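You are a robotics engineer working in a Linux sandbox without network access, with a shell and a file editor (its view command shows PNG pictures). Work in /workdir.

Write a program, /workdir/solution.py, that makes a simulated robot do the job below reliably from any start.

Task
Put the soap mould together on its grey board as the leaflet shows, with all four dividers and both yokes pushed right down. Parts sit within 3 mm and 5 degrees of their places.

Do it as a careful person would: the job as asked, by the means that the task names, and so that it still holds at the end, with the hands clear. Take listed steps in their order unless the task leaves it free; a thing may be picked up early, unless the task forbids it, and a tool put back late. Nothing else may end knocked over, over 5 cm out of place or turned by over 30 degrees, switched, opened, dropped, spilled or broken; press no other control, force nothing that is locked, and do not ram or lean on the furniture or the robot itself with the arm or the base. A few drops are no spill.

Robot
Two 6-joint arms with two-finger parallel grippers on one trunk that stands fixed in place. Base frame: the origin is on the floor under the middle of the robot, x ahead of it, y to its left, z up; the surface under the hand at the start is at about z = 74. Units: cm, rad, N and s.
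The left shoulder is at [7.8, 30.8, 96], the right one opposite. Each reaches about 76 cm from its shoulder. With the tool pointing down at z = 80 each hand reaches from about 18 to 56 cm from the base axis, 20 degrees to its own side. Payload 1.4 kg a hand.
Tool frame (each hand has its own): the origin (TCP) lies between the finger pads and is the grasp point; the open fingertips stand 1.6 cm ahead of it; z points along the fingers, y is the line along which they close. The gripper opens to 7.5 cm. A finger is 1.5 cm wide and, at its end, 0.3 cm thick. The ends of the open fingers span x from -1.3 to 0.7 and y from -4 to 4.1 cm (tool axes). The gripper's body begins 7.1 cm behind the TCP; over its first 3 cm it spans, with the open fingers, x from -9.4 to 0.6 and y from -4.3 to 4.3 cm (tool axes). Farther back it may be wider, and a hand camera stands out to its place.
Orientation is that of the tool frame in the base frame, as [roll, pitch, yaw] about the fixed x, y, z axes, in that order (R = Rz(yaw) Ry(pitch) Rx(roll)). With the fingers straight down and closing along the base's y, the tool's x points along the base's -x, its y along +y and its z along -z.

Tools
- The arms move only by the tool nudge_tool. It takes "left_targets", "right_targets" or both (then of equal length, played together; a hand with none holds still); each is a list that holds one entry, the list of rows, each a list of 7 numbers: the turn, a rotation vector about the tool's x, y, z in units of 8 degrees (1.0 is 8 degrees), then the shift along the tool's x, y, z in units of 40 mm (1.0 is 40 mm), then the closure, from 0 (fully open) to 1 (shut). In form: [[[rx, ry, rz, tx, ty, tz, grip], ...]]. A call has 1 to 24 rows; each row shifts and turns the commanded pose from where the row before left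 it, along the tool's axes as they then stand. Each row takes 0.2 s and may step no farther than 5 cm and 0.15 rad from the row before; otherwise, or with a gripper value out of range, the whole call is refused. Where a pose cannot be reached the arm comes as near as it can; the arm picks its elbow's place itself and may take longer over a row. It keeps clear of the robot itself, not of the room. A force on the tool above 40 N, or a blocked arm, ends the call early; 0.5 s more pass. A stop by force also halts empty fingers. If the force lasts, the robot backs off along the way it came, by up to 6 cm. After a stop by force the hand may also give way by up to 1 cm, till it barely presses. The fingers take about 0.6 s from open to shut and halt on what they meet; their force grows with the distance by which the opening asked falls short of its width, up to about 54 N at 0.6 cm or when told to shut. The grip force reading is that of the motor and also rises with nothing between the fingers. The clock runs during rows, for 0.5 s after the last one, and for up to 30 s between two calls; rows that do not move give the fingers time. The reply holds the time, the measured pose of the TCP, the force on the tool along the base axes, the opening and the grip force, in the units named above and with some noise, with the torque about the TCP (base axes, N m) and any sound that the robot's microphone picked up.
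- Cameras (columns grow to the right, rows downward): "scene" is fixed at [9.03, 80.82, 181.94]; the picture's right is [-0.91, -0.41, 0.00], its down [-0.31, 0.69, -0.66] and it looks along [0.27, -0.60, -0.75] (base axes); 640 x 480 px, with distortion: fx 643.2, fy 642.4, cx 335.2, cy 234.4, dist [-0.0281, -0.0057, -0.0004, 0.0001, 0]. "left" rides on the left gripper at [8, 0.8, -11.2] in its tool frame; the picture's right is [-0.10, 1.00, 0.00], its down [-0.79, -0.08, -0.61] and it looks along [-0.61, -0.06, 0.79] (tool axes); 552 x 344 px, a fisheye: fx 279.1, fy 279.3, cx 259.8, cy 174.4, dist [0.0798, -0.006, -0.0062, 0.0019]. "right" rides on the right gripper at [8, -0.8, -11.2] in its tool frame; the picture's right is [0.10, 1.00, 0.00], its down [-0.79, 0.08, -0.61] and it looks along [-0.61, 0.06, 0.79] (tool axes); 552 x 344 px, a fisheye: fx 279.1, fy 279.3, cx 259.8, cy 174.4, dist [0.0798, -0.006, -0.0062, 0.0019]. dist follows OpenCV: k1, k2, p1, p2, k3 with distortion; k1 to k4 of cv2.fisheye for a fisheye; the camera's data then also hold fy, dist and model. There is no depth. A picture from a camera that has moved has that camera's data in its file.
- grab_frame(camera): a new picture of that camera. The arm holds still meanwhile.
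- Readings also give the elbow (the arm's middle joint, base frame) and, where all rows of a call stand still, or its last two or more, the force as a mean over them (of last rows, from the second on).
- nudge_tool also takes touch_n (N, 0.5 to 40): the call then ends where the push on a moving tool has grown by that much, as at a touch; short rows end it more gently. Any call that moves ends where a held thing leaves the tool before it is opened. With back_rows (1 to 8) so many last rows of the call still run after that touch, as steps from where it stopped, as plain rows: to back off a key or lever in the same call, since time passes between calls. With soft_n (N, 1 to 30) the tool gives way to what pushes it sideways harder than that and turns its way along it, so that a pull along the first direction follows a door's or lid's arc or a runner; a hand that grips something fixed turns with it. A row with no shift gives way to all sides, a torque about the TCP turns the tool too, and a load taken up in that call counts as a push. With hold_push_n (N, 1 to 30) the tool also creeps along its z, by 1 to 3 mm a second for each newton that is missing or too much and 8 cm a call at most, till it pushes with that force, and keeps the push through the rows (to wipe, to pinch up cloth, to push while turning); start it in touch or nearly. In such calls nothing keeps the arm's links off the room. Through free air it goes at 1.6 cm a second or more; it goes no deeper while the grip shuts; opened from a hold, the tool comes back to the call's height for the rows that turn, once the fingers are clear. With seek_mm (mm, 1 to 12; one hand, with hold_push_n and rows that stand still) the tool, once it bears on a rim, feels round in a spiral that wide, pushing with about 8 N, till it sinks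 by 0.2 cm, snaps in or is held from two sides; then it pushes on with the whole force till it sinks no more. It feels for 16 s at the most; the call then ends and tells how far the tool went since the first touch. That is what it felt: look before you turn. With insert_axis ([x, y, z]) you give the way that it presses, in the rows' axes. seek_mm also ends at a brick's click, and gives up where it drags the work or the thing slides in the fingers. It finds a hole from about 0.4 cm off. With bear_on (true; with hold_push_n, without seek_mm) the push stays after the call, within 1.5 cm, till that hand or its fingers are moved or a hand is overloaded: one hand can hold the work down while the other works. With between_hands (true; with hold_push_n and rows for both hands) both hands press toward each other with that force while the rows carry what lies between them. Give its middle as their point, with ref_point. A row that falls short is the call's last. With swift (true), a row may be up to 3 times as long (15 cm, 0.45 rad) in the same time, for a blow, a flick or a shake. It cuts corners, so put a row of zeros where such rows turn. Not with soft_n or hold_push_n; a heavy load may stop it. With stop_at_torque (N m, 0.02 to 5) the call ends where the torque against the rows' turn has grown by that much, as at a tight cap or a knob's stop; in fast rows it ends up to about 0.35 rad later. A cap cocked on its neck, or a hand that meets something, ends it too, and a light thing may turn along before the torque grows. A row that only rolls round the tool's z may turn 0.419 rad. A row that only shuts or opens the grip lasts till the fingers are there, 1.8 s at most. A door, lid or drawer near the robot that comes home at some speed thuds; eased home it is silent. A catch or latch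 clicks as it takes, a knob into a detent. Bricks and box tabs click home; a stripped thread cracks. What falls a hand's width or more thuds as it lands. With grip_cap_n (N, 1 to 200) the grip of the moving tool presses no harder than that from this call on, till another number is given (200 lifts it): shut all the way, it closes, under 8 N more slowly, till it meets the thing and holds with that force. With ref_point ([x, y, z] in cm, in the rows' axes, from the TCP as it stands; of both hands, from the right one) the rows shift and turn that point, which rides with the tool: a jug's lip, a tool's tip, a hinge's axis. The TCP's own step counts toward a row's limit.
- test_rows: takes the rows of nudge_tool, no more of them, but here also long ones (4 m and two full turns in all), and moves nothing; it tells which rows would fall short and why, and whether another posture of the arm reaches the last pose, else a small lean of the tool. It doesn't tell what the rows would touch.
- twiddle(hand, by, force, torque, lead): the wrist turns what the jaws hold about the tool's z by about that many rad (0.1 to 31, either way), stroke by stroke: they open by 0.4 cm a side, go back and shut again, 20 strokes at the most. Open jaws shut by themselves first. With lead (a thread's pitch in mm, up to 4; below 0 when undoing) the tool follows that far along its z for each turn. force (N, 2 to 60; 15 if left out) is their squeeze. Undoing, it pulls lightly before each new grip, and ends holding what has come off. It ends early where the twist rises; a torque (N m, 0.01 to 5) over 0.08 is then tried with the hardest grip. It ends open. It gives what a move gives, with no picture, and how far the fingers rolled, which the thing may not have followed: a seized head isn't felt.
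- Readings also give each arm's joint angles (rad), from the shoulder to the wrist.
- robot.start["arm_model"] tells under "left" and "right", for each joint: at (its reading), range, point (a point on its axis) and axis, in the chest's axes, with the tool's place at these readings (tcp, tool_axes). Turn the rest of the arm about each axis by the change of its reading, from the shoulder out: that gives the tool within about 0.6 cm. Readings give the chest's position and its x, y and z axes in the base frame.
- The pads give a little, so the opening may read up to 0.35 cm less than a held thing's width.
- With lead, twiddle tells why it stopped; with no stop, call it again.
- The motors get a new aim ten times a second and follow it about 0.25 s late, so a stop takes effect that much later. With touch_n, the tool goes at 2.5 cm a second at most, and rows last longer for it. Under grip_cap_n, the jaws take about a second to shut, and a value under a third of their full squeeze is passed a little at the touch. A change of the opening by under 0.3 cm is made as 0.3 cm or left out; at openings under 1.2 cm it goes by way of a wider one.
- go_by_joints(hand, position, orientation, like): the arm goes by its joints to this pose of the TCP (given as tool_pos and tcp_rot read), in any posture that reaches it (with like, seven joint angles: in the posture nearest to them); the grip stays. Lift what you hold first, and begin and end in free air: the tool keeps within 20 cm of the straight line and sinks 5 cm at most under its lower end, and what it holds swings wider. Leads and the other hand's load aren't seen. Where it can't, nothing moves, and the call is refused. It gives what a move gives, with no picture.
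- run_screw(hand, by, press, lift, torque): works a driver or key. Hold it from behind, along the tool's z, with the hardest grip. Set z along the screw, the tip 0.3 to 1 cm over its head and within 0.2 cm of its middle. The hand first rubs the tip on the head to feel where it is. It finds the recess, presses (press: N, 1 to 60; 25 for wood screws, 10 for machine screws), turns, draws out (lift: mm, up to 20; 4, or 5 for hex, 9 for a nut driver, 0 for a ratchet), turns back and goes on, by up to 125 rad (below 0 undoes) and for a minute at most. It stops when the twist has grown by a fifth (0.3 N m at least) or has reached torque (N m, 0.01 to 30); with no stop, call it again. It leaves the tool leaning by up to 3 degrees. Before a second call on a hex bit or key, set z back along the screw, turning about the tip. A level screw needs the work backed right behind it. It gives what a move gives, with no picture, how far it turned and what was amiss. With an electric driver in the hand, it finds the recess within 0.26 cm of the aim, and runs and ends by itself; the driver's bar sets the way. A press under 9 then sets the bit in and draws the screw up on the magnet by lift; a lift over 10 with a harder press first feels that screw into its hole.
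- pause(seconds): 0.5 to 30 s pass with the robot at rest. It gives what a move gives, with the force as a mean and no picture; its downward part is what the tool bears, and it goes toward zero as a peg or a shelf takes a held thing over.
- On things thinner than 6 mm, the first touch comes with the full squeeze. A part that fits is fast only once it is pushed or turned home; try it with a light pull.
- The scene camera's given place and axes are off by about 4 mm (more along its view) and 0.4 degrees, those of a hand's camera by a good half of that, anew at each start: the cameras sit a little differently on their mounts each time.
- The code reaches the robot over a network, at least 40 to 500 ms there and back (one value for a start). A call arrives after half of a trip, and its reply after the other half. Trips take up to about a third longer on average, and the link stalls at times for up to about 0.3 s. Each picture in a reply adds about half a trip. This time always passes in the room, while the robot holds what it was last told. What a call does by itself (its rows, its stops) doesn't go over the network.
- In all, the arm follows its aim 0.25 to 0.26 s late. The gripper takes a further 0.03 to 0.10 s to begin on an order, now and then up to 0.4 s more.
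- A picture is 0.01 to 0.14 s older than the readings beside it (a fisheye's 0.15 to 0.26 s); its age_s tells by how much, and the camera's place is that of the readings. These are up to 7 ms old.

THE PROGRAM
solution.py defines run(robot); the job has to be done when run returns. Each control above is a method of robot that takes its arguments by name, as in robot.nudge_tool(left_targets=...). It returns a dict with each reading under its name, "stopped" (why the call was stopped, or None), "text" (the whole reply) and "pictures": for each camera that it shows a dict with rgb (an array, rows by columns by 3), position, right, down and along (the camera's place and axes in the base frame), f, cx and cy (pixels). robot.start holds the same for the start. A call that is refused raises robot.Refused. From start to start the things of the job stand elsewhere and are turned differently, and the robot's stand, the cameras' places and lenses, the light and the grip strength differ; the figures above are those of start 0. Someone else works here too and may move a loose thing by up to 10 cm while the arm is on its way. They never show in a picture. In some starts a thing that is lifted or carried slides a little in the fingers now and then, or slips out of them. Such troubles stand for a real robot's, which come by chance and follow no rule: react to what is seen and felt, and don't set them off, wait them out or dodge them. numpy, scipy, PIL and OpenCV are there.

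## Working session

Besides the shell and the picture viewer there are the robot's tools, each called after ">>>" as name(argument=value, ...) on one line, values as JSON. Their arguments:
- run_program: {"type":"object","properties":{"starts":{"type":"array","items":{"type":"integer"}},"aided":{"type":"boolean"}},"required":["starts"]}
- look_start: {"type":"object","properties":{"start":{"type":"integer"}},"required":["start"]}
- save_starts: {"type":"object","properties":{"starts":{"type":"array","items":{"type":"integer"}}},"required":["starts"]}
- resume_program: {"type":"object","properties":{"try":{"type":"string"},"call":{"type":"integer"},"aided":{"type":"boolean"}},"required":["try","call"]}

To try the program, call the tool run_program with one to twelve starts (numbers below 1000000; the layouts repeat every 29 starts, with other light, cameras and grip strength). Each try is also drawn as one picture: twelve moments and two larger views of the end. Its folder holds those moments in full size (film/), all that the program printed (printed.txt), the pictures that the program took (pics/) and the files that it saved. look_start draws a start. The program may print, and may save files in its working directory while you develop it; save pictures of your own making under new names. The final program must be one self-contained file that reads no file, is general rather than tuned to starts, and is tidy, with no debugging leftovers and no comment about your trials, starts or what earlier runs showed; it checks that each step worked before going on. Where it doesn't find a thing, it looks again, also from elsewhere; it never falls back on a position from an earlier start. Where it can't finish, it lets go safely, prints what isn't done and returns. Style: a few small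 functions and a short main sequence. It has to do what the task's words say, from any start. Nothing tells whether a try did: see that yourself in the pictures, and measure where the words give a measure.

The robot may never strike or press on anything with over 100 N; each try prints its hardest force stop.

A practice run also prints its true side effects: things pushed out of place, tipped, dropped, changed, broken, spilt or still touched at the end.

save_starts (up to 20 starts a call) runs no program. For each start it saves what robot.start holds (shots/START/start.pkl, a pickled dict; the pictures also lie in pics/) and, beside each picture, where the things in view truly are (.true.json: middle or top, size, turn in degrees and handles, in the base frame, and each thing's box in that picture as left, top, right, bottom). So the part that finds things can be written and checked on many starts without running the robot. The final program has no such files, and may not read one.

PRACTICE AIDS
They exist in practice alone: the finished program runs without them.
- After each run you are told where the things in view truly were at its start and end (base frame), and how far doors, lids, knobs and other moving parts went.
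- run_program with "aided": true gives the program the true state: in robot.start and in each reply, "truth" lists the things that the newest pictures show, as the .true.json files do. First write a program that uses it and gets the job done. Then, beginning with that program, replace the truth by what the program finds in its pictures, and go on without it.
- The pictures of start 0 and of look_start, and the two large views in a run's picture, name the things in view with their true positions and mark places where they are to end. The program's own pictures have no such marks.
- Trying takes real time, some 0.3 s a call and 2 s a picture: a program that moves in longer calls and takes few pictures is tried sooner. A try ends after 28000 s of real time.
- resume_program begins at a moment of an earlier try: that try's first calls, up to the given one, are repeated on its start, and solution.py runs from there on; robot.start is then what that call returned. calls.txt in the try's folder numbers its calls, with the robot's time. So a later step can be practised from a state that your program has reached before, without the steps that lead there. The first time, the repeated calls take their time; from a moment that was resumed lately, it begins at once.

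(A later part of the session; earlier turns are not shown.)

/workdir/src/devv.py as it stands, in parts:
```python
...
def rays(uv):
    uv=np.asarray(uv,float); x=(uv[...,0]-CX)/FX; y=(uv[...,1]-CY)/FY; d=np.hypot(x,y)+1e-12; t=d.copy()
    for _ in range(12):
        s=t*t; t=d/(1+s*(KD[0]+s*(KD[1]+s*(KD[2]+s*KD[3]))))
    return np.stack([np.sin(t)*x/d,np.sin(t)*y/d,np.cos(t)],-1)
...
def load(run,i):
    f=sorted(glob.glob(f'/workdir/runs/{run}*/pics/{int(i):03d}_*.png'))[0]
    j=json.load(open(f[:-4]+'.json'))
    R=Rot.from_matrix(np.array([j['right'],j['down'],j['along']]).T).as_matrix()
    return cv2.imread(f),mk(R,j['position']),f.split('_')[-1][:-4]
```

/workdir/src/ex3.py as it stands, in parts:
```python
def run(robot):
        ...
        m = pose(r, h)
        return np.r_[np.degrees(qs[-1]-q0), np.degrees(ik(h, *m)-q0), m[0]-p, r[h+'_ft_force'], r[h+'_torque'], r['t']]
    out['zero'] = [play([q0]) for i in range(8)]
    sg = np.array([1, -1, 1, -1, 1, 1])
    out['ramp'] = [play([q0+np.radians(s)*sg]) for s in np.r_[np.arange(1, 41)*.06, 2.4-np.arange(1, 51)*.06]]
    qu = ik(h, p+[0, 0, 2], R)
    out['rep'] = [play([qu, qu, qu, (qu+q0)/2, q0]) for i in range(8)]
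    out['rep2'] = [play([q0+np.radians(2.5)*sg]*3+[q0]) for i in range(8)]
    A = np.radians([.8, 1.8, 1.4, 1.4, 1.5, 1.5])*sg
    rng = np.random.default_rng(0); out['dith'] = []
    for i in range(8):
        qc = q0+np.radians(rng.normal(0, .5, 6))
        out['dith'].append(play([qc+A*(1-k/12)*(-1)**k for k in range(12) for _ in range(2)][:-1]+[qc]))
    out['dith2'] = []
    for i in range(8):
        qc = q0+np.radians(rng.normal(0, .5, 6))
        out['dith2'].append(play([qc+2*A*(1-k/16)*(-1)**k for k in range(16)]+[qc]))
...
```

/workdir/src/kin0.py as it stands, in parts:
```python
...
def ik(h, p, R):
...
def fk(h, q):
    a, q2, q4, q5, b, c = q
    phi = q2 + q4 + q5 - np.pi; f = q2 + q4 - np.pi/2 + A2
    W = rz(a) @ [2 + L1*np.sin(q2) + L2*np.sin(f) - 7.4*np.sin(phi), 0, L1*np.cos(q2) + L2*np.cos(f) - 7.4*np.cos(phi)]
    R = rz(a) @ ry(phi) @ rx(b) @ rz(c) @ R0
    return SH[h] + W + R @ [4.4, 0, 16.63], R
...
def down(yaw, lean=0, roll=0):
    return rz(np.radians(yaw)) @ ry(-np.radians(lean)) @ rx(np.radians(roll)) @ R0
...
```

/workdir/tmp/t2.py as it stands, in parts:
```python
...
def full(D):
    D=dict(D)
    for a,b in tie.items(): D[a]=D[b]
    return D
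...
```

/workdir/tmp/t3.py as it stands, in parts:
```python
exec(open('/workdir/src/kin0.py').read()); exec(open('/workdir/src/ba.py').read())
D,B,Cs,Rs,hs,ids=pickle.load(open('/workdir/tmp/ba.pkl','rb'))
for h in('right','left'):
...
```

>>> run_program(starts=[11], aided=true)

```text
start 11: the program crashed; ended at 154 s after 125 calls; force stops 0; side effects: none; picture: runs/008_start11/film.png
truly, at the start (base frame, cm): mould side middle [34.4, 16.1, 76.8], turned 169.0 degrees; mould end middle [26.2, -33.8, 76.7], turned -3.0 degrees; yoke middle [31.4, 35.6, 75.5], turned -102.0 degrees; mould side middle [31.0, 25.3, 76.8], turned 179.0 degrees; mould end middle [32.5, -34.5, 76.7], turned -13.0 degrees; yoke middle [21.0, -5.4, 75.5], turned -25.0 degrees; long divider middle [42.0, -23.3, 76.9], turned 0.0 degrees; cross divider middle [42.0, -27.1, 76.9], turned -90.0 degrees; cross divider middle [42.0, -30.9, 76.9], turned -90.0 degrees; cross divider middle [42.0, -34.7, 76.9], turned -90.0 degrees; leaflet middle [57.6, 0.0, 88.7], turned -90.0 degrees; scent can middle [48.7, 43.0, 83.0], turned -90.0 degrees; green coupling middle [30.7, 48.9, 74.9], turned 180.0 degrees; blue coupling middle [35.3, 48.9, 74.9], turned -180.0 degrees
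truly, at the end (base frame, cm): mould side middle [34.4, 16.1, 76.8], turned 169.0 degrees; mould end middle [26.2, -33.8, 76.7], turned -3.0 degrees; yoke middle [31.4, 35.6, 75.5], turned -102.0 degrees; mould side middle [31.0, 25.3, 76.8], turned 179.0 degrees; mould end middle [32.5, -34.5, 76.7], turned -13.0 degrees; yoke middle [21.0, -5.4, 75.5], turned -25.0 degrees; long divider middle [42.0, -23.3, 76.9], turned 0.0 degrees; cross divider middle [42.0, -27.1, 76.9], turned -90.0 degrees; cross divider middle [42.0, -30.9, 76.9], turned -90.0 degrees; cross divider middle [42.0, -34.7, 76.9], turned -90.0 degrees; leaflet middle [57.6, 0.0, 88.7], turned -90.0 degrees; scent can middle [48.7, 43.0, 83.0], turned -90.0 degrees; green coupling middle [30.7, 48.9, 74.9], turned 180.0 degrees; yellow coupling middle [25.7, 48.9, 74.9], turned 180.0 degrees; blue coupling middle [35.3, 48.9, 74.9], turned -180.0 degrees; red coupling middle [20.7, 48.9, 74.9], turned 180.0 degrees
left cmd [ 30  30 100] dp [ 0.36 -0.14  0.  ] dq [-0.22  0.48 -0.49 -0.31 -0.05  0.42] None [2.7, -1.7, 1.3]
right cmd [42. -3. 84.] dp [ 0.06 -0.39  0.38] dq [-0.34 -0.59  0.15  0.49 -0.4  -0.49] None [1.7, 1.9, 0.6]
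Traceback (most recent call last):
  File "solution.py", line 90, in run
    out['dith2'].append(play([qc+2*A*(1-k/16)*(-1)**k for k in range(16)]+[qc]))
                        ~~~~^^^^^^^^^^^^^^^^^^^^^^^^^^^^^^^^^^^^^^^^^^^^^^^^^^^
  File "solution.py", line 73, in play
    r = robot.nudge_tool(**{h+'_targets': [rows(P, d.g[h])]}, **kw); d.cmd[h] = P[-1]
Refused: row 2 steps farther than a row can; nothing moved
```

```bash
cd /workdir; sed -i 's/qc+2\*A\*/qc+1.3*A*/' src/ex3.py; sed -i "s/np.radians(\[.8, 1.8, 1.4, 1.4, 1.5, 1.5\])\*sg/np.radians([.8, 1.6, 1.3, 1.3, 1.3, 1.3])*np.array([1, 1, -1, -1, -1, 1])/" src/ex3.py; cat src/kin0.py src/ex3.py > solution.py; python3 - <<'E'
exec(open('/workdir/src/kin0.py').read())
h='right';q0=ik(h,[42,-3,84.],down(60,10));A=1.3*np.radians([.8, 1.6, 1.3, 1.3, 1.3, 1.3])*np.array([1, 1, -1, -1, -1, 1])
a,b=fk(h,q0+A),fk(h,q0-A);print(np.linalg.norm(a[0]-b[0]),Rot.from_matrix(a[1].T@b[1]).magnitude())
E
```

```text
3.0234447695971327 0.11924460897982977
```

>>> run_program(starts=[11], aided=true)

```text
start 11: the program ran to its end; ended at 208 s after 156 calls; force stops 0; side effects: none; picture: runs/009_start11/film.png
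truly, at the start (base frame, cm): mould side middle [34.4, 16.1, 76.8], turned 169.0 degrees; mould end middle [26.2, -33.8, 76.7], turned -3.0 degrees; yoke middle [31.4, 35.6, 75.5], turned -102.0 degrees; mould side middle [31.0, 25.3, 76.8], turned 179.0 degrees; mould end middle [32.5, -34.5, 76.7], turned -13.0 degrees; yoke middle [21.0, -5.4, 75.5], turned -25.0 degrees; long divider middle [42.0, -23.3, 76.9], turned 0.0 degrees; cross divider middle [42.0, -27.1, 76.9], turned -90.0 degrees; cross divider middle [42.0, -30.9, 76.9], turned -90.0 degrees; cross divider middle [42.0, -34.7, 76.9], turned -90.0 degrees; leaflet middle [57.6, 0.0, 88.7], turned -90.0 degrees; scent can middle [48.7, 43.0, 83.0], turned -90.0 degrees; green coupling middle [30.7, 48.9, 74.9], turned 180.0 degrees; blue coupling middle [35.3, 48.9, 74.9], turned -180.0 degrees
truly, at the end (base frame, cm): mould side middle [34.4, 16.1, 76.8], turned 169.0 degrees; mould end middle [26.2, -33.8, 76.7], turned -3.0 degrees; yoke middle [31.4, 35.6, 75.5], turned -102.0 degrees; mould side middle [31.0, 25.3, 76.8], turned 179.0 degrees; mould end middle [32.5, -34.5, 76.7], turned -13.0 degrees; yoke middle [21.0, -5.4, 75.5], turned -25.0 degrees; long divider middle [42.0, -23.3, 76.9], turned 0.0 degrees; cross divider middle [42.0, -27.1, 76.9], turned -90.0 degrees; cross divider middle [42.0, -30.9, 76.9], turned -90.0 degrees; cross divider middle [42.0, -34.7, 76.9], turned -90.0 degrees; leaflet middle [57.6, 0.0, 88.7], turned -90.0 degrees; scent can middle [48.7, 43.0, 83.0], turned -90.0 degrees; green coupling middle [30.7, 48.9, 74.9], turned 180.0 degrees; yellow coupling middle [25.7, 48.9, 74.9], turned 180.0 degrees; blue coupling middle [35.3, 48.9, 74.9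], turned -180.0 degrees; red coupling middle [20.7, 48.9, 74.9], turned 180.0 degrees
ll short: row 2 (row 2: the arm can't take that pose from this posture; short by 24.5 cm and 0.0 rad; no clear posture reaches the last pose from here)", 'right hand would fall short': "row 2 (row 2: the arm can't take that pose from this posture; short by 24.5 cm and 0.0 rad; no clear posture reaches the last pose from here)", 'truth': [{'name': 'mould side', 'centre': [34.4, 16.1, 76.8], 'size': [28.0, 1.6, 5.5], 'yaw': 169.0, 'tilt': 0, 'foot_top_z': [74.0, 79.5]}, {'name': 'mould end', 'centre': [26.2, -33.8, 76.7], 'size': [1.4, 13.1, 5.5], 'yaw': -3.0, 'tilt': 0, 'foot_top_z': [74.0, 79.5]}, {'name': 'yoke', 'centre': [31.4, 35.6, 75.5], 'size': [1.6, 18.4, 3.0], 'yaw': -102.0, 'tilt': 0, 'foot_top_z': [74.0, 77.0]}, {'name': 'mould side', 'centre': [31.0, 25.3, 76.8], 'size': [28.0, 1.6, 5.5], 'yaw': 179.0, 'tilt': 0, 'foot_top_z': [74.0, 79.5]}, {'name': 'mould end', 'centre': [32.5, -34.5, 76.7], 'size': [1.4, 13.1, 5.5], 'yaw': -13.0, 'tilt': 0, 'foot_top_z': [74.0, 79.5]}, {'name': 'yoke', 'centre': [21.0, -5.4, 75.5], 'size': [1.6, 18.4, 3.0], 'yaw': -25.0, 'tilt': 0, 'foot_top_z': [74.0, 77.0]}, {'name': 'long divider', 'centre': [42.0, -23.3, 76.9], 'size': [18.8, 0.4, 4.5], 'yaw': 0.0, 'tilt': 0, 'foot_top_z': [74.6, 79.1]}, {'name': 'cross divider', 'centre': [42.0, -27.1, 76.9], 'size': [0.4, 11.9, 4.5], 'yaw': -90.0, 'tilt': 0, 'foot_top_z': [74.6, 79.1]}, {'name': 'cross divider', 'centre': [42.0, -30.9, 76.9], 'size': [0.4, 11.9, 4.5], 'yaw': -90.0, 'tilt': 0, 'foot_top_z': [74.6, 79.1]}, {'name': 'cross divider', 'centre': [42.0, -34.7, 76.9], 'size': [0.4, 11.9, 4.5], 'yaw': -90.0, 'tilt': 0, 'foot_top_z': [74.6, 79.1]}, {'name': 'leaflet', 'centre': [57.6, 0.0, 88.7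], 'size': [42.0, 12.6, 29.3], 'yaw': -90.0, 'tilt': 0, 'foot_top_z': [74.0, 103.3]}, {'name': 'scent can', 'centre': [48.7, 43.0, 83.0], 'size': [10.4, 8.5, 18.1], 'yaw': -90.0, 'tilt': 0, 'foot_top_z': [74.0, 92.1]}, {'name': 'green coupling', 'centre': [30.7, 48.9, 74.9], 'size': [1.8, 1.8, 5.3], 'yaw': 180.0, 'tilt': 90, 'foot_top_z': [73.8, 75.9]}, {'name': 'yellow coupling', 'centre': [25.7, 48.9, 74.9], 'size': [1.8, 1.8, 5.3], 'yaw': 180.0, 'tilt': 90, 'foot_top_z': [73.8, 75.9]}, {'name': 'blue coupling', 'centre': [35.3, 48.9, 74.9], 'size': [1.8, 1.8, 5.3], 'yaw': -180.0, 'tilt': 90, 'foot_top_z': [73.8, 75.9]}, {'name': 'red coupling', 'centre': [20.7, 48.9, 74.9], 'size': [1.8, 1.8, 5.3], 'yaw': 180.0, 'tilt': 90, 'foot_top_z': [73.8, 75.9]}], 'pictures': {}}
```

```bash
cd /workdir; sed -n 3,24p runs/009_start11/printed.txt | cut -c1-170 | grep -v '^left_\|^t:'; grep -a "^\[\|touch" runs/009_start11/printed.txt | cut -c1-200; python3 - <<'E'
import pickle,numpy as np,cv2
np.set_printoptions(precision=2,suppress=True,linewidth=170)
o={k:np.array(v) for k,v in pickle.load(open('/workdir/runs/009_start11/log.pkl','rb')).items()}
for k in('zero','rep','rep2','dith','dith2'):
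    e=o[k][:,6:12]-o[k][:,:6]; print(k,'mean',e.mean(0),'sd',e.std(0),'pos sd',o[k][:,12:15].std(0))
im=np.full((600,1500,3),255,np.uint8); r=o['ramp']; sg=np.array([1,-1,1,-1,1,1])
for j in range(6):
    ox,oy=(j%3)*500+20,(j//3)*300+230
    for k,col in((j,(0,0,0)),(6+j,(0,0,255))):
        pts=np.c_[ox+np.arange(len(r))*5,oy-r[:,k]*sg[j]*80].astype(np.int32); cv2.polylines(im,[pts],False,col)
        for p in pts: cv2.circle(im,tuple(p.tolist()),2,col,-1)
cv2.imwrite('/workdir/tmp/a.png',im)
E
```

```text
right cmd [37. -3. 80.] dp [-0.01 -0.04 -0.44] dq [-0.16  1.13 -0.85  0.62  0.41  0.4 ] None [4.0, 2.6, -1.1]
79.5 [36.94 -3.04 79.24] [ 0.3  -0.6  -0.8   0.01  0.07  0.08] [-0.14  0.68 -0.54  0.53  0.48  0.37]
79.0 [37.15 -2.88 79.16] [ 3.1   1.6  -1.   -0.04  0.09  0.03] [-0.17  0.14 -0.67  0.48  0.48  0.36]
78.5 [37.2  -2.76 78.93] [1.2  0.3  1.   0.   0.06 0.07] [-0.08 -0.3  -0.6   0.41  0.45  0.36]
78.0 [37.14 -2.81 78.63] [ 0.3  -0.4   1.5  -0.02  0.08  0.03] [-0.08 -0.83 -0.16  0.33  0.45  0.34]
77.5 [37.25 -2.7  78.25] [-0.5  -0.9   1.2   0.01  0.07  0.04] [-0.07 -0.88 -0.39  0.38  0.47  0.33]
77.0 [37.26 -2.65 78.11] [ 0.3  -0.1   4.9   0.01  0.06  0.  ] [-0.01 -1.26 -0.67  1.    0.39  0.26]
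76.5 [37.25 -2.63 78.09] [ 4.1   2.1   7.6  -0.08  0.15  0.05] [ 0.01 -1.88 -0.82  1.72  0.4   0.23]
76.0 [37.29 -2.68 78.01] [ 0.9   1.3   9.5  -0.09  0.11  0.02] [-0.07 -2.37 -1.05  2.49  0.38  0.2 ]
75.5 [37.28 -2.68 77.97] [-0.3  -0.3  11.7  -0.06  0.14  0.02] [-0.06 -2.97 -1.19  3.23  0.38  0.2 ]
-3.0 [37.26 -2.65 78.06] [ 0.5  -0.3   7.3  -0.02  0.11  0.03] [-0.01 -1.81 -0.87  1.75  0.39  0.26]
-3.5 [37.39 -2.82 78.07] [ 2.2   2.    7.6  -0.1   0.14  0.  ] [ 0.2  -1.58 -1.33  1.55  0.34 -0.2 ]
-4.0 [37.43 -2.9  78.08] [ 0.5   3.4   7.2  -0.1   0.07 -0.04] [ 0.61 -1.49 -1.54  1.08  0.22 -0.65]
-4.5 [37.42 -2.96 78.11] [ 1.    4.3   7.9  -0.16  0.1  -0.06] [ 0.94 -1.6  -1.43  0.33  0.53 -1.02]
-5.0 [37.45 -3.04 78.16] [ 0.6   5.7   6.6  -0.08  0.03 -0.14] [ 1.09 -1.67 -1.44 -0.27  1.2  -1.22]
-5.5 [37.43 -3.11 78.15] [ 0.4   5.3   6.9  -0.1   0.09 -0.1 ] [ 1.3  -1.76 -1.23 -1.13  1.87 -1.43]
right cmd [37. -3. 80.] dp [0.03 0.05 0.34] dq [-0.11 -0.88  0.66 -0.53  0.38  0.15] None [-2.5, -2.5, 0.1]
stopped in row 3 (right hand): the force on the tool changed by as much as was asked; the commanded pose now lies on the row's line, as far along as the tool got [37.01 -
[36.94 -3.   80.1 ] [-0.8, -2.3, -1.1]
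[36.96 -3.01 80.08] [-0.08 -0.26  0.25 -0.11  0.27  0.09]
[37.32 -2.77 78.16] [-0.1, -0.5, 0.8]
[36.58 -3.45 78.83] [-0.05  1.54  0.34 -0.12 -0.06  0.05]
zero mean [-0.14 -0.6   0.25  0.36 -0.52 -0.58] sd [0.01 0.02 0.03 0.02 0.   0.02] pos sd [0.   0.01 0.  ]
rep mean [-0.08 -0.39 -0.37  0.4   0.14 -0.17] sd [0.04 0.04 0.26 0.18 0.06 0.03] pos sd [0.07 0.05 0.1 ]
rep2 mean [ 0.3  -1.12  0.55 -0.43  0.49  0.49] sd [0.07 0.14 0.37 0.32 0.09 0.11] pos sd [0.09 0.06 0.11]
dith mean [ 0.1   0.22  0.02  0.03 -0.02 -0.09] sd [0.05 0.13 0.41 0.18 0.12 0.06] pos sd [0.37 0.48 0.21]
dith2 mean [ 0.09  0.2  -0.06  0.06 -0.07 -0.03] sd [0.07 0.14 0.28 0.21 0.12 0.11] pos sd [0.15 0.53 0.19]
```

View /workdir/tmp/a.png

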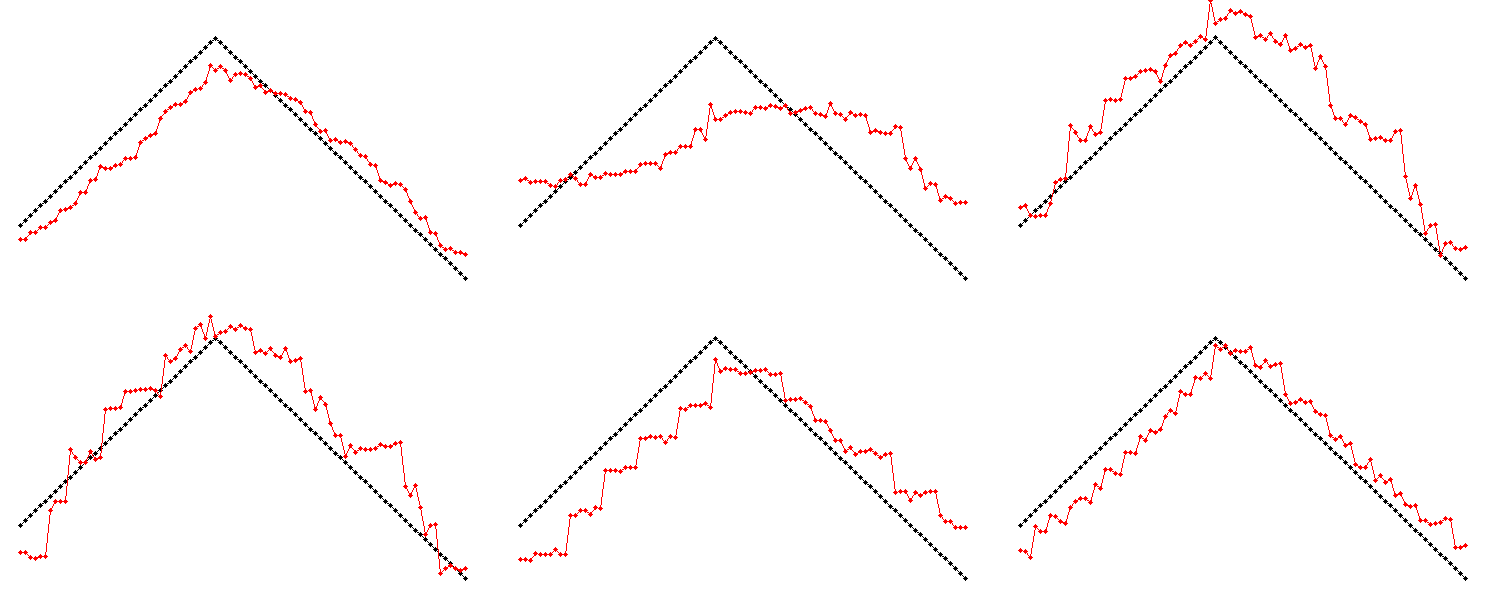

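```bash
cd /workdir; stat -c '%y %n' runs/009_start11/* | head; python3 - <<'E'
exec(open('/workdir/src/ba.py').read())
import pickle
def sray(p,uv):
    K=np.array([[p['f'],0,p['cx']],[0,p['fy'],p['cy']],[0,0,1]]); x=cv2.undistortPoints(np.array([[uv]],float),K,p['dist'])[0,0]
    return p['right']*x[0]+p['down']*x[1]+p['along']
def tri(obs):
    A=np.zeros((3,3));b=np.zeros(3)
    for s,uv in obs:
        p=pickle.load(open(f'/workdir/shots/{s}/start.pkl','rb'))['pictures']['scene']; d=sray(p,uv); d/=np.linalg.norm(d); M=np.eye(3)-np.outer(d,d); A+=M;b+=M@p['position']
    return np.linalg.solve(A,b)
print('beam corner',tri([(3,(1009-640,427)),(4,(1594-1280,417)),(7,(1613-1280,797-480)),(10,(1540-1280,1360-960))]))
print('beam far corner',tri([(6,(1021-640,656-480)),(5,(0,0))][:1]*1+[(2,(530,135))]))
p=pickle.load(open('/workdir/shots/1/start.pkl','rb'))['pictures']['scene']
def onz(uv,z):
    d=sray(p,uv); return p['position']+d*(z-p['position'][2])/d[2]
f=lambda x,y:(x/3+40,y/3+20)
print('leaflet foot',onz(f(343,880),74),onz(f(762,453),74),'top',onz(f(68,503),103.3),onz(f(622,70),103.3),'table corners',onz(f(810,207),74),onz(f(1370,453),74))
D,B,Cs,Rs,hs,ids=pickle.load(open('/workdir/tmp/ba.pkl','rb'))
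C=Cs[ids.index(93)]
for uv in ((10,125),(276,88),(540,93)):
    d=C[:3,:3]@rays(uv); print('beam edge',[ (C[:3,3]+d*(z-C[2,3])/d[2]).round(1) for z in (86,88,90)])
C=Cs[ids.index(36)]
for uv in ((0,0),):pass
import json
for s in range(29):
    T=pickle.load(open('/workdir/tmp/truth.pkl','rb'))[s]; g=lambda n:[t for t in T if t['name']==n]
    r=g('long divider')[0]; R=Rot.from_euler('z',r['yaw'],degrees=True).as_matrix()
    print(s,r['centre'][:2],r['yaw'],[(R.T@(np.array(t['centre'])-r['centre'])+[6.5,-21.3,0])[:2].round(1).tolist()+[t['yaw']-r['yaw']] for n in('leaflet','scent can') for t in g(n)],end=' | ' if s%2==0 else '\n')
E
```

```text
1970-01-01 00:00:00.000000000 +0000 runs/009_start11/calls.txt
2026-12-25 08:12:26.766674128 +0000 runs/009_start11/film
1970-01-01 00:00:00.000000000 +0000 runs/009_start11/film.png
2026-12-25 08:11:51.230672630 +0000 runs/009_start11/log.pkl
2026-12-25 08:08:59.524766848 +0000 runs/009_start11/pics
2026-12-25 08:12:12.258151711 +0000 runs/009_start11/printed.txt
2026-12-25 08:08:58.972255562 +0000 runs/009_start11/solution.py
beam corner [14.457 45.226 91.846]
beam far corner [ 17.003 -46.295  82.474]
leaflet foot [66.21  17.472 74.   ] [ 65.311 -24.673  74.   ] top [ 74.57   17.335 103.3  ] [ 73.433 -24.418 103.3  ] table corners [ 77.814 -48.769  74.   ] [ 28.667 -48.732  74.   ]
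beam edge [array([16.2,  5.9, 86. ]), array([15.5,  8.9, 88. ]), array([14.9, 12. , 90. ])]
beam edge [array([16.2, 19.1, 86. ]), array([15.5, 19.2, 88. ]), array([14.9, 19.3, 90. ])]
beam edge [array([16.2, 29.5, 86. ]), array([15.6, 27.3, 88. ]), array([14.9, 25.2, 90. ])]
0 [57.0, -28.3] 0.0 [[13.2, 45.0, -90.0]] | 1 [57.0, -28.3] 0.0 [[13.2, 45.0, -90.0]]
2 [52.0, -23.3] 0.0 [[22.1, 2.0, -90.0]] | 3 [47.0, -28.3] 0.0 [[22.1, 2.0, -90.0], [13.2, 45.0, -90.0]]
4 [57.0, -28.3] 0.0 [[22.2, 3.5, -90.0]] | 5 [57.0, -28.3] 0.0 [[13.2, 45.0, -90.0]]
6 [27.4, -53.3] -45.0 [[22.4, 1.7, -91.0]] | 7 [52.0, -23.3] 0.0 [[13.2, 45.0, -90.0]]
8 [52.0, -23.3] 0.0 [[22.1, 2.0, -90.0]] | 9 [52.0, -23.3] 0.0 [[22.2, 2.4, -89.0]]
10 [52.0, -23.3] 0.0 [[22.1, 2.0, -90.0]] | 11 [42.0, -23.3] 0.0 [[22.1, 2.0, -90.0], [13.2, 45.0, -90.0]]
12 [52.0, -23.3] 0.0 [[22.1, 2.0, -90.0]] | 13 [57.0, -28.3] 0.0 [[13.2, 45.0, -90.0]]
14 [47.0, -28.3] 0.0 [[22.1, 2.0, -90.0], [13.2, 45.0, -90.0]] | 15 [52.0, -33.3] 0.0 [[13.2, 45.0, -90.0]]
16 [57.0, -28.3] 0.0 [[22.1, 2.0, -90.0]] | 17 [52.0, -23.3] 0.0 [[22.6, 2.7, -89.0]]
18 [52.0, -28.3] 0.0 [[22.6, 6.5, -90.0]] | 19 [57.0, -28.3] 0.0 [[21.1, 1.9, -91.0]]
20 [52.0, -28.3] 0.0 [[22.7, 2.3, -90.0]] | 21 [47.0, -28.3] 0.0 [[22.1, 2.0, -90.0]]
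22 [47.0, -28.3] 0.0 [[22.1, 2.0, -90.0]] | 23 [30.9, -56.8] -45.0 [[22.1, 2.0, -90.0]]
24 [57.0, -28.3] 0.0 [[13.2, 45.0, -90.0]] | 25 [52.0, -28.3] 0.0 [[22.1, 2.0, -90.0], [13.2, 45.0, -90.0]]
26 [42.0, -28.3] 0.0 [[19.7, 6.8, -88.0], [13.2, 45.0, -90.0]] | 27 [57.0, -28.3] 0.0 []
28 [52.0, -23.3] 0.0 [[18.5, 2.4, -87.0], [13.2, 45.0, -90.0]] | 
```

```bash
cd /workdir; ls; ls src tmp runs; cat src/kin0.py; cat src/devv.py
```

```text
pics
runs
shots
solution.py
src
start0
tmp
runs:
002_start1
004_start1
005_start11
006_start11
007_start11
008_start11
009_start11

src:
ba.py
devv.py
ex1.py
ex2.py
ex3.py
kin0.py

tmp:
a.png
b.png
ba.pkl
dry.py
log.pkl
mont.py
t1.py
t2.py
t3.py
truth.pkl
import numpy as np, cv2, time, pickle
from scipy.spatial.transform import Rotation as Rot
np.set_printoptions(precision=2, suppress=True, linewidth=160)
R0 = np.diag([-1., 1, -1])
SH = {'left': np.array([6., 30, 96]), 'right': np.array([6., -30, 96])}
L1, L2, A2 = 26.4, np.hypot(24.5, 6.0), np.arctan2(24.5, 6.0)
def rx(a): c, s = np.cos(a), np.sin(a); return np.array([[1, 0, 0], [0, c, -s], [0, s, c]])
def ry(a): c, s = np.cos(a), np.sin(a); return np.array([[c, 0, s], [0, 1, 0], [-s, 0, c]])
def rz(a): c, s = np.cos(a), np.sin(a); return np.array([[c, -s, 0], [s, c, 0], [0, 0, 1]])
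def ik(h, p, R):
    W = np.asarray(p, float) - R @ [4.4, 0, 16.63] - SH[h]
    a = np.arctan2(W[1], W[0])
    M = rz(-a) @ R @ R0
    phi = np.arctan2(M[0, 2], M[2, 2]); b = -np.arcsin(np.clip(M[1, 2], -1, 1)); c = np.arctan2(M[1, 0], M[1, 1])
    r, z = np.hypot(W[0], W[1]) - 2 + 7.4*np.sin(phi), W[2] + 7.4*np.cos(phi)
    k = (r*r + z*z - L1*L1 - L2*L2)/(2*L1*L2)
    if abs(k) > 1: return None
    e = np.arccos(k)
    q2 = np.arctan2(r, z) - np.arctan2(L2*np.sin(e), L1 + L2*np.cos(e))
    q4 = e - A2 + np.pi/2
    return np.array([a, q2, q4, phi - q2 - q4 + np.pi, b, c])
def fk(h, q):
    a, q2, q4, q5, b, c = q
    phi = q2 + q4 + q5 - np.pi; f = q2 + q4 - np.pi/2 + A2
    W = rz(a) @ [2 + L1*np.sin(q2) + L2*np.sin(f) - 7.4*np.sin(phi), 0, L1*np.cos(q2) + L2*np.cos(f) - 7.4*np.cos(phi)]
    R = rz(a) @ ry(phi) @ rx(b) @ rz(c) @ R0
    return SH[h] + W + R @ [4.4, 0, 16.63], R
def ok(q): return q is not None and abs(q[3]) < 1.50 and abs(q[5]) < 2.02 and q[2] > 0.5
def pose(r, h):
    return np.array(r[h+'_tool_pos'], float), Rot.from_euler('xyz', r[h+'_tcp_rot']).as_matrix()
def down(yaw, lean=0, roll=0):
    return rz(np.radians(yaw)) @ ry(-np.radians(lean)) @ rx(np.radians(roll)) @ R0
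def rows(poses, g):
    out = []
    for (p0, Ra), (p1, Rb) in zip(poses, poses[1:]):
        out.append([float(v) for v in [*(Rot.from_matrix(Ra.T @ Rb).as_rotvec()/np.radians(8)), *(Ra.T @ (p1-p0)/4), g]])
    return out
def joint_path(h, p0, Ra, p1, Rb, step=3., turn=.11):
    qa, qb = ik(h, p0, Ra), ik(h, p1, Rb)
    n = 1
    while True:
        P = [fk(h, qa + (qb-qa)*i/n) for i in range(n+1)]
        if all(np.linalg.norm(a[0]-b[0]) < step and Rot.from_matrix(a[1].T @ b[1]).magnitude() < turn for a, b in zip(P, P[1:])): return P
        n += 1
CAM = {'left': (np.array([8, .8, -11.2]), np.array([-.61, -.06, .79])), 'right': (np.array([8, -.8, -11.2]), np.array([-.61, .06, .79]))}
def view(h, target, dist, yaw, lean, roll=0, up=10):
    R = down(yaw, lean, roll)
    d = R @ ry(np.radians(up)) @ CAM[h][1]
    return np.array(target, float) - d*dist - R @ CAM[h][0], R
class Dev:
    def __init__(s, robot):
        s.robot = robot; s.cmd = {h: pose(robot.start, h) for h in SH}; s.g = {h: 0 for h in SH}; s.log = []; s.last = robot.start
    def go(s, h, p, R, **kw):
        q = ik(h, p, R)
        if not ok(q): print('unreachable', h, p, q); return None
        rr = rows(joint_path(h, *s.cmd[h], np.array(p, float), R), s.g[h])
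        for i in range(0, len(rr), 24):
            r = s.robot.nudge_tool(**{h+'_targets': [rr[i:i+24]]}, **kw)
        s.cmd[h] = (np.array(p, float), R); s.last = r
        m = pose(r, h); qm = ik(h, *m)
        print(h, 'cmd', np.array(p), 'dp', m[0]-p, 'dq', np.degrees(qm-q), r['stopped'], r[h+'_ft_force'])
        s.log.append(('go', h, q, r))
        return r
    def shot(s, c):
        r = s.robot.grab_frame(camera=c); s.log.append(('shot', c, s.last, r)); return r
import numpy as np, cv2, json, glob, pickle
from scipy.spatial.transform import Rotation as Rot
from scipy.optimize import least_squares
np.set_printoptions(precision=3, suppress=True, linewidth=170)
FX,FY,CX,CY=279.1,279.3,259.8,174.4
KD=[0.0798,-0.006,-0.0062,0.0019]
def proj(P,K=None):
    fx,fy,cx,cy,k1,k2,k3,k4=K if K is not None else (FX,FY,CX,CY,*KD)
    r=np.hypot(P[...,0],P[...,1])+1e-12; t=np.arctan2(r,P[...,2]); s=t*t
    d=t*(1+s*(k1+s*(k2+s*(k3+s*k4))))/r
    return np.stack([fx*d*P[...,0]+cx,fy*d*P[...,1]+cy],-1)
def rays(uv):
    uv=np.asarray(uv,float); x=(uv[...,0]-CX)/FX; y=(uv[...,1]-CY)/FY; d=np.hypot(x,y)+1e-12; t=d.copy()
    for _ in range(12):
        s=t*t; t=d/(1+s*(KD[0]+s*(KD[1]+s*(KD[2]+s*KD[3]))))
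    return np.stack([np.sin(t)*x/d,np.sin(t)*y/d,np.cos(t)],-1)
def mk(R,p):
    T=np.eye(4);T[:3,:3]=R;T[:3,3]=p;return T
def ap(T,P): return P@T[:3,:3].T+T[:3,3]
inv=np.linalg.inv
def ex(v): return mk(Rot.from_rotvec(v[3:]).as_matrix(),v[:3])
def load(run,i):
    f=sorted(glob.glob(f'/workdir/runs/{run}*/pics/{int(i):03d}_*.png'))[0]
    j=json.load(open(f[:-4]+'.json'))
    R=Rot.from_matrix(np.array([j['right'],j['down'],j['along']]).T).as_matrix()
    return cv2.imread(f),mk(R,j['position']),f.split('_')[-1][:-4]
```

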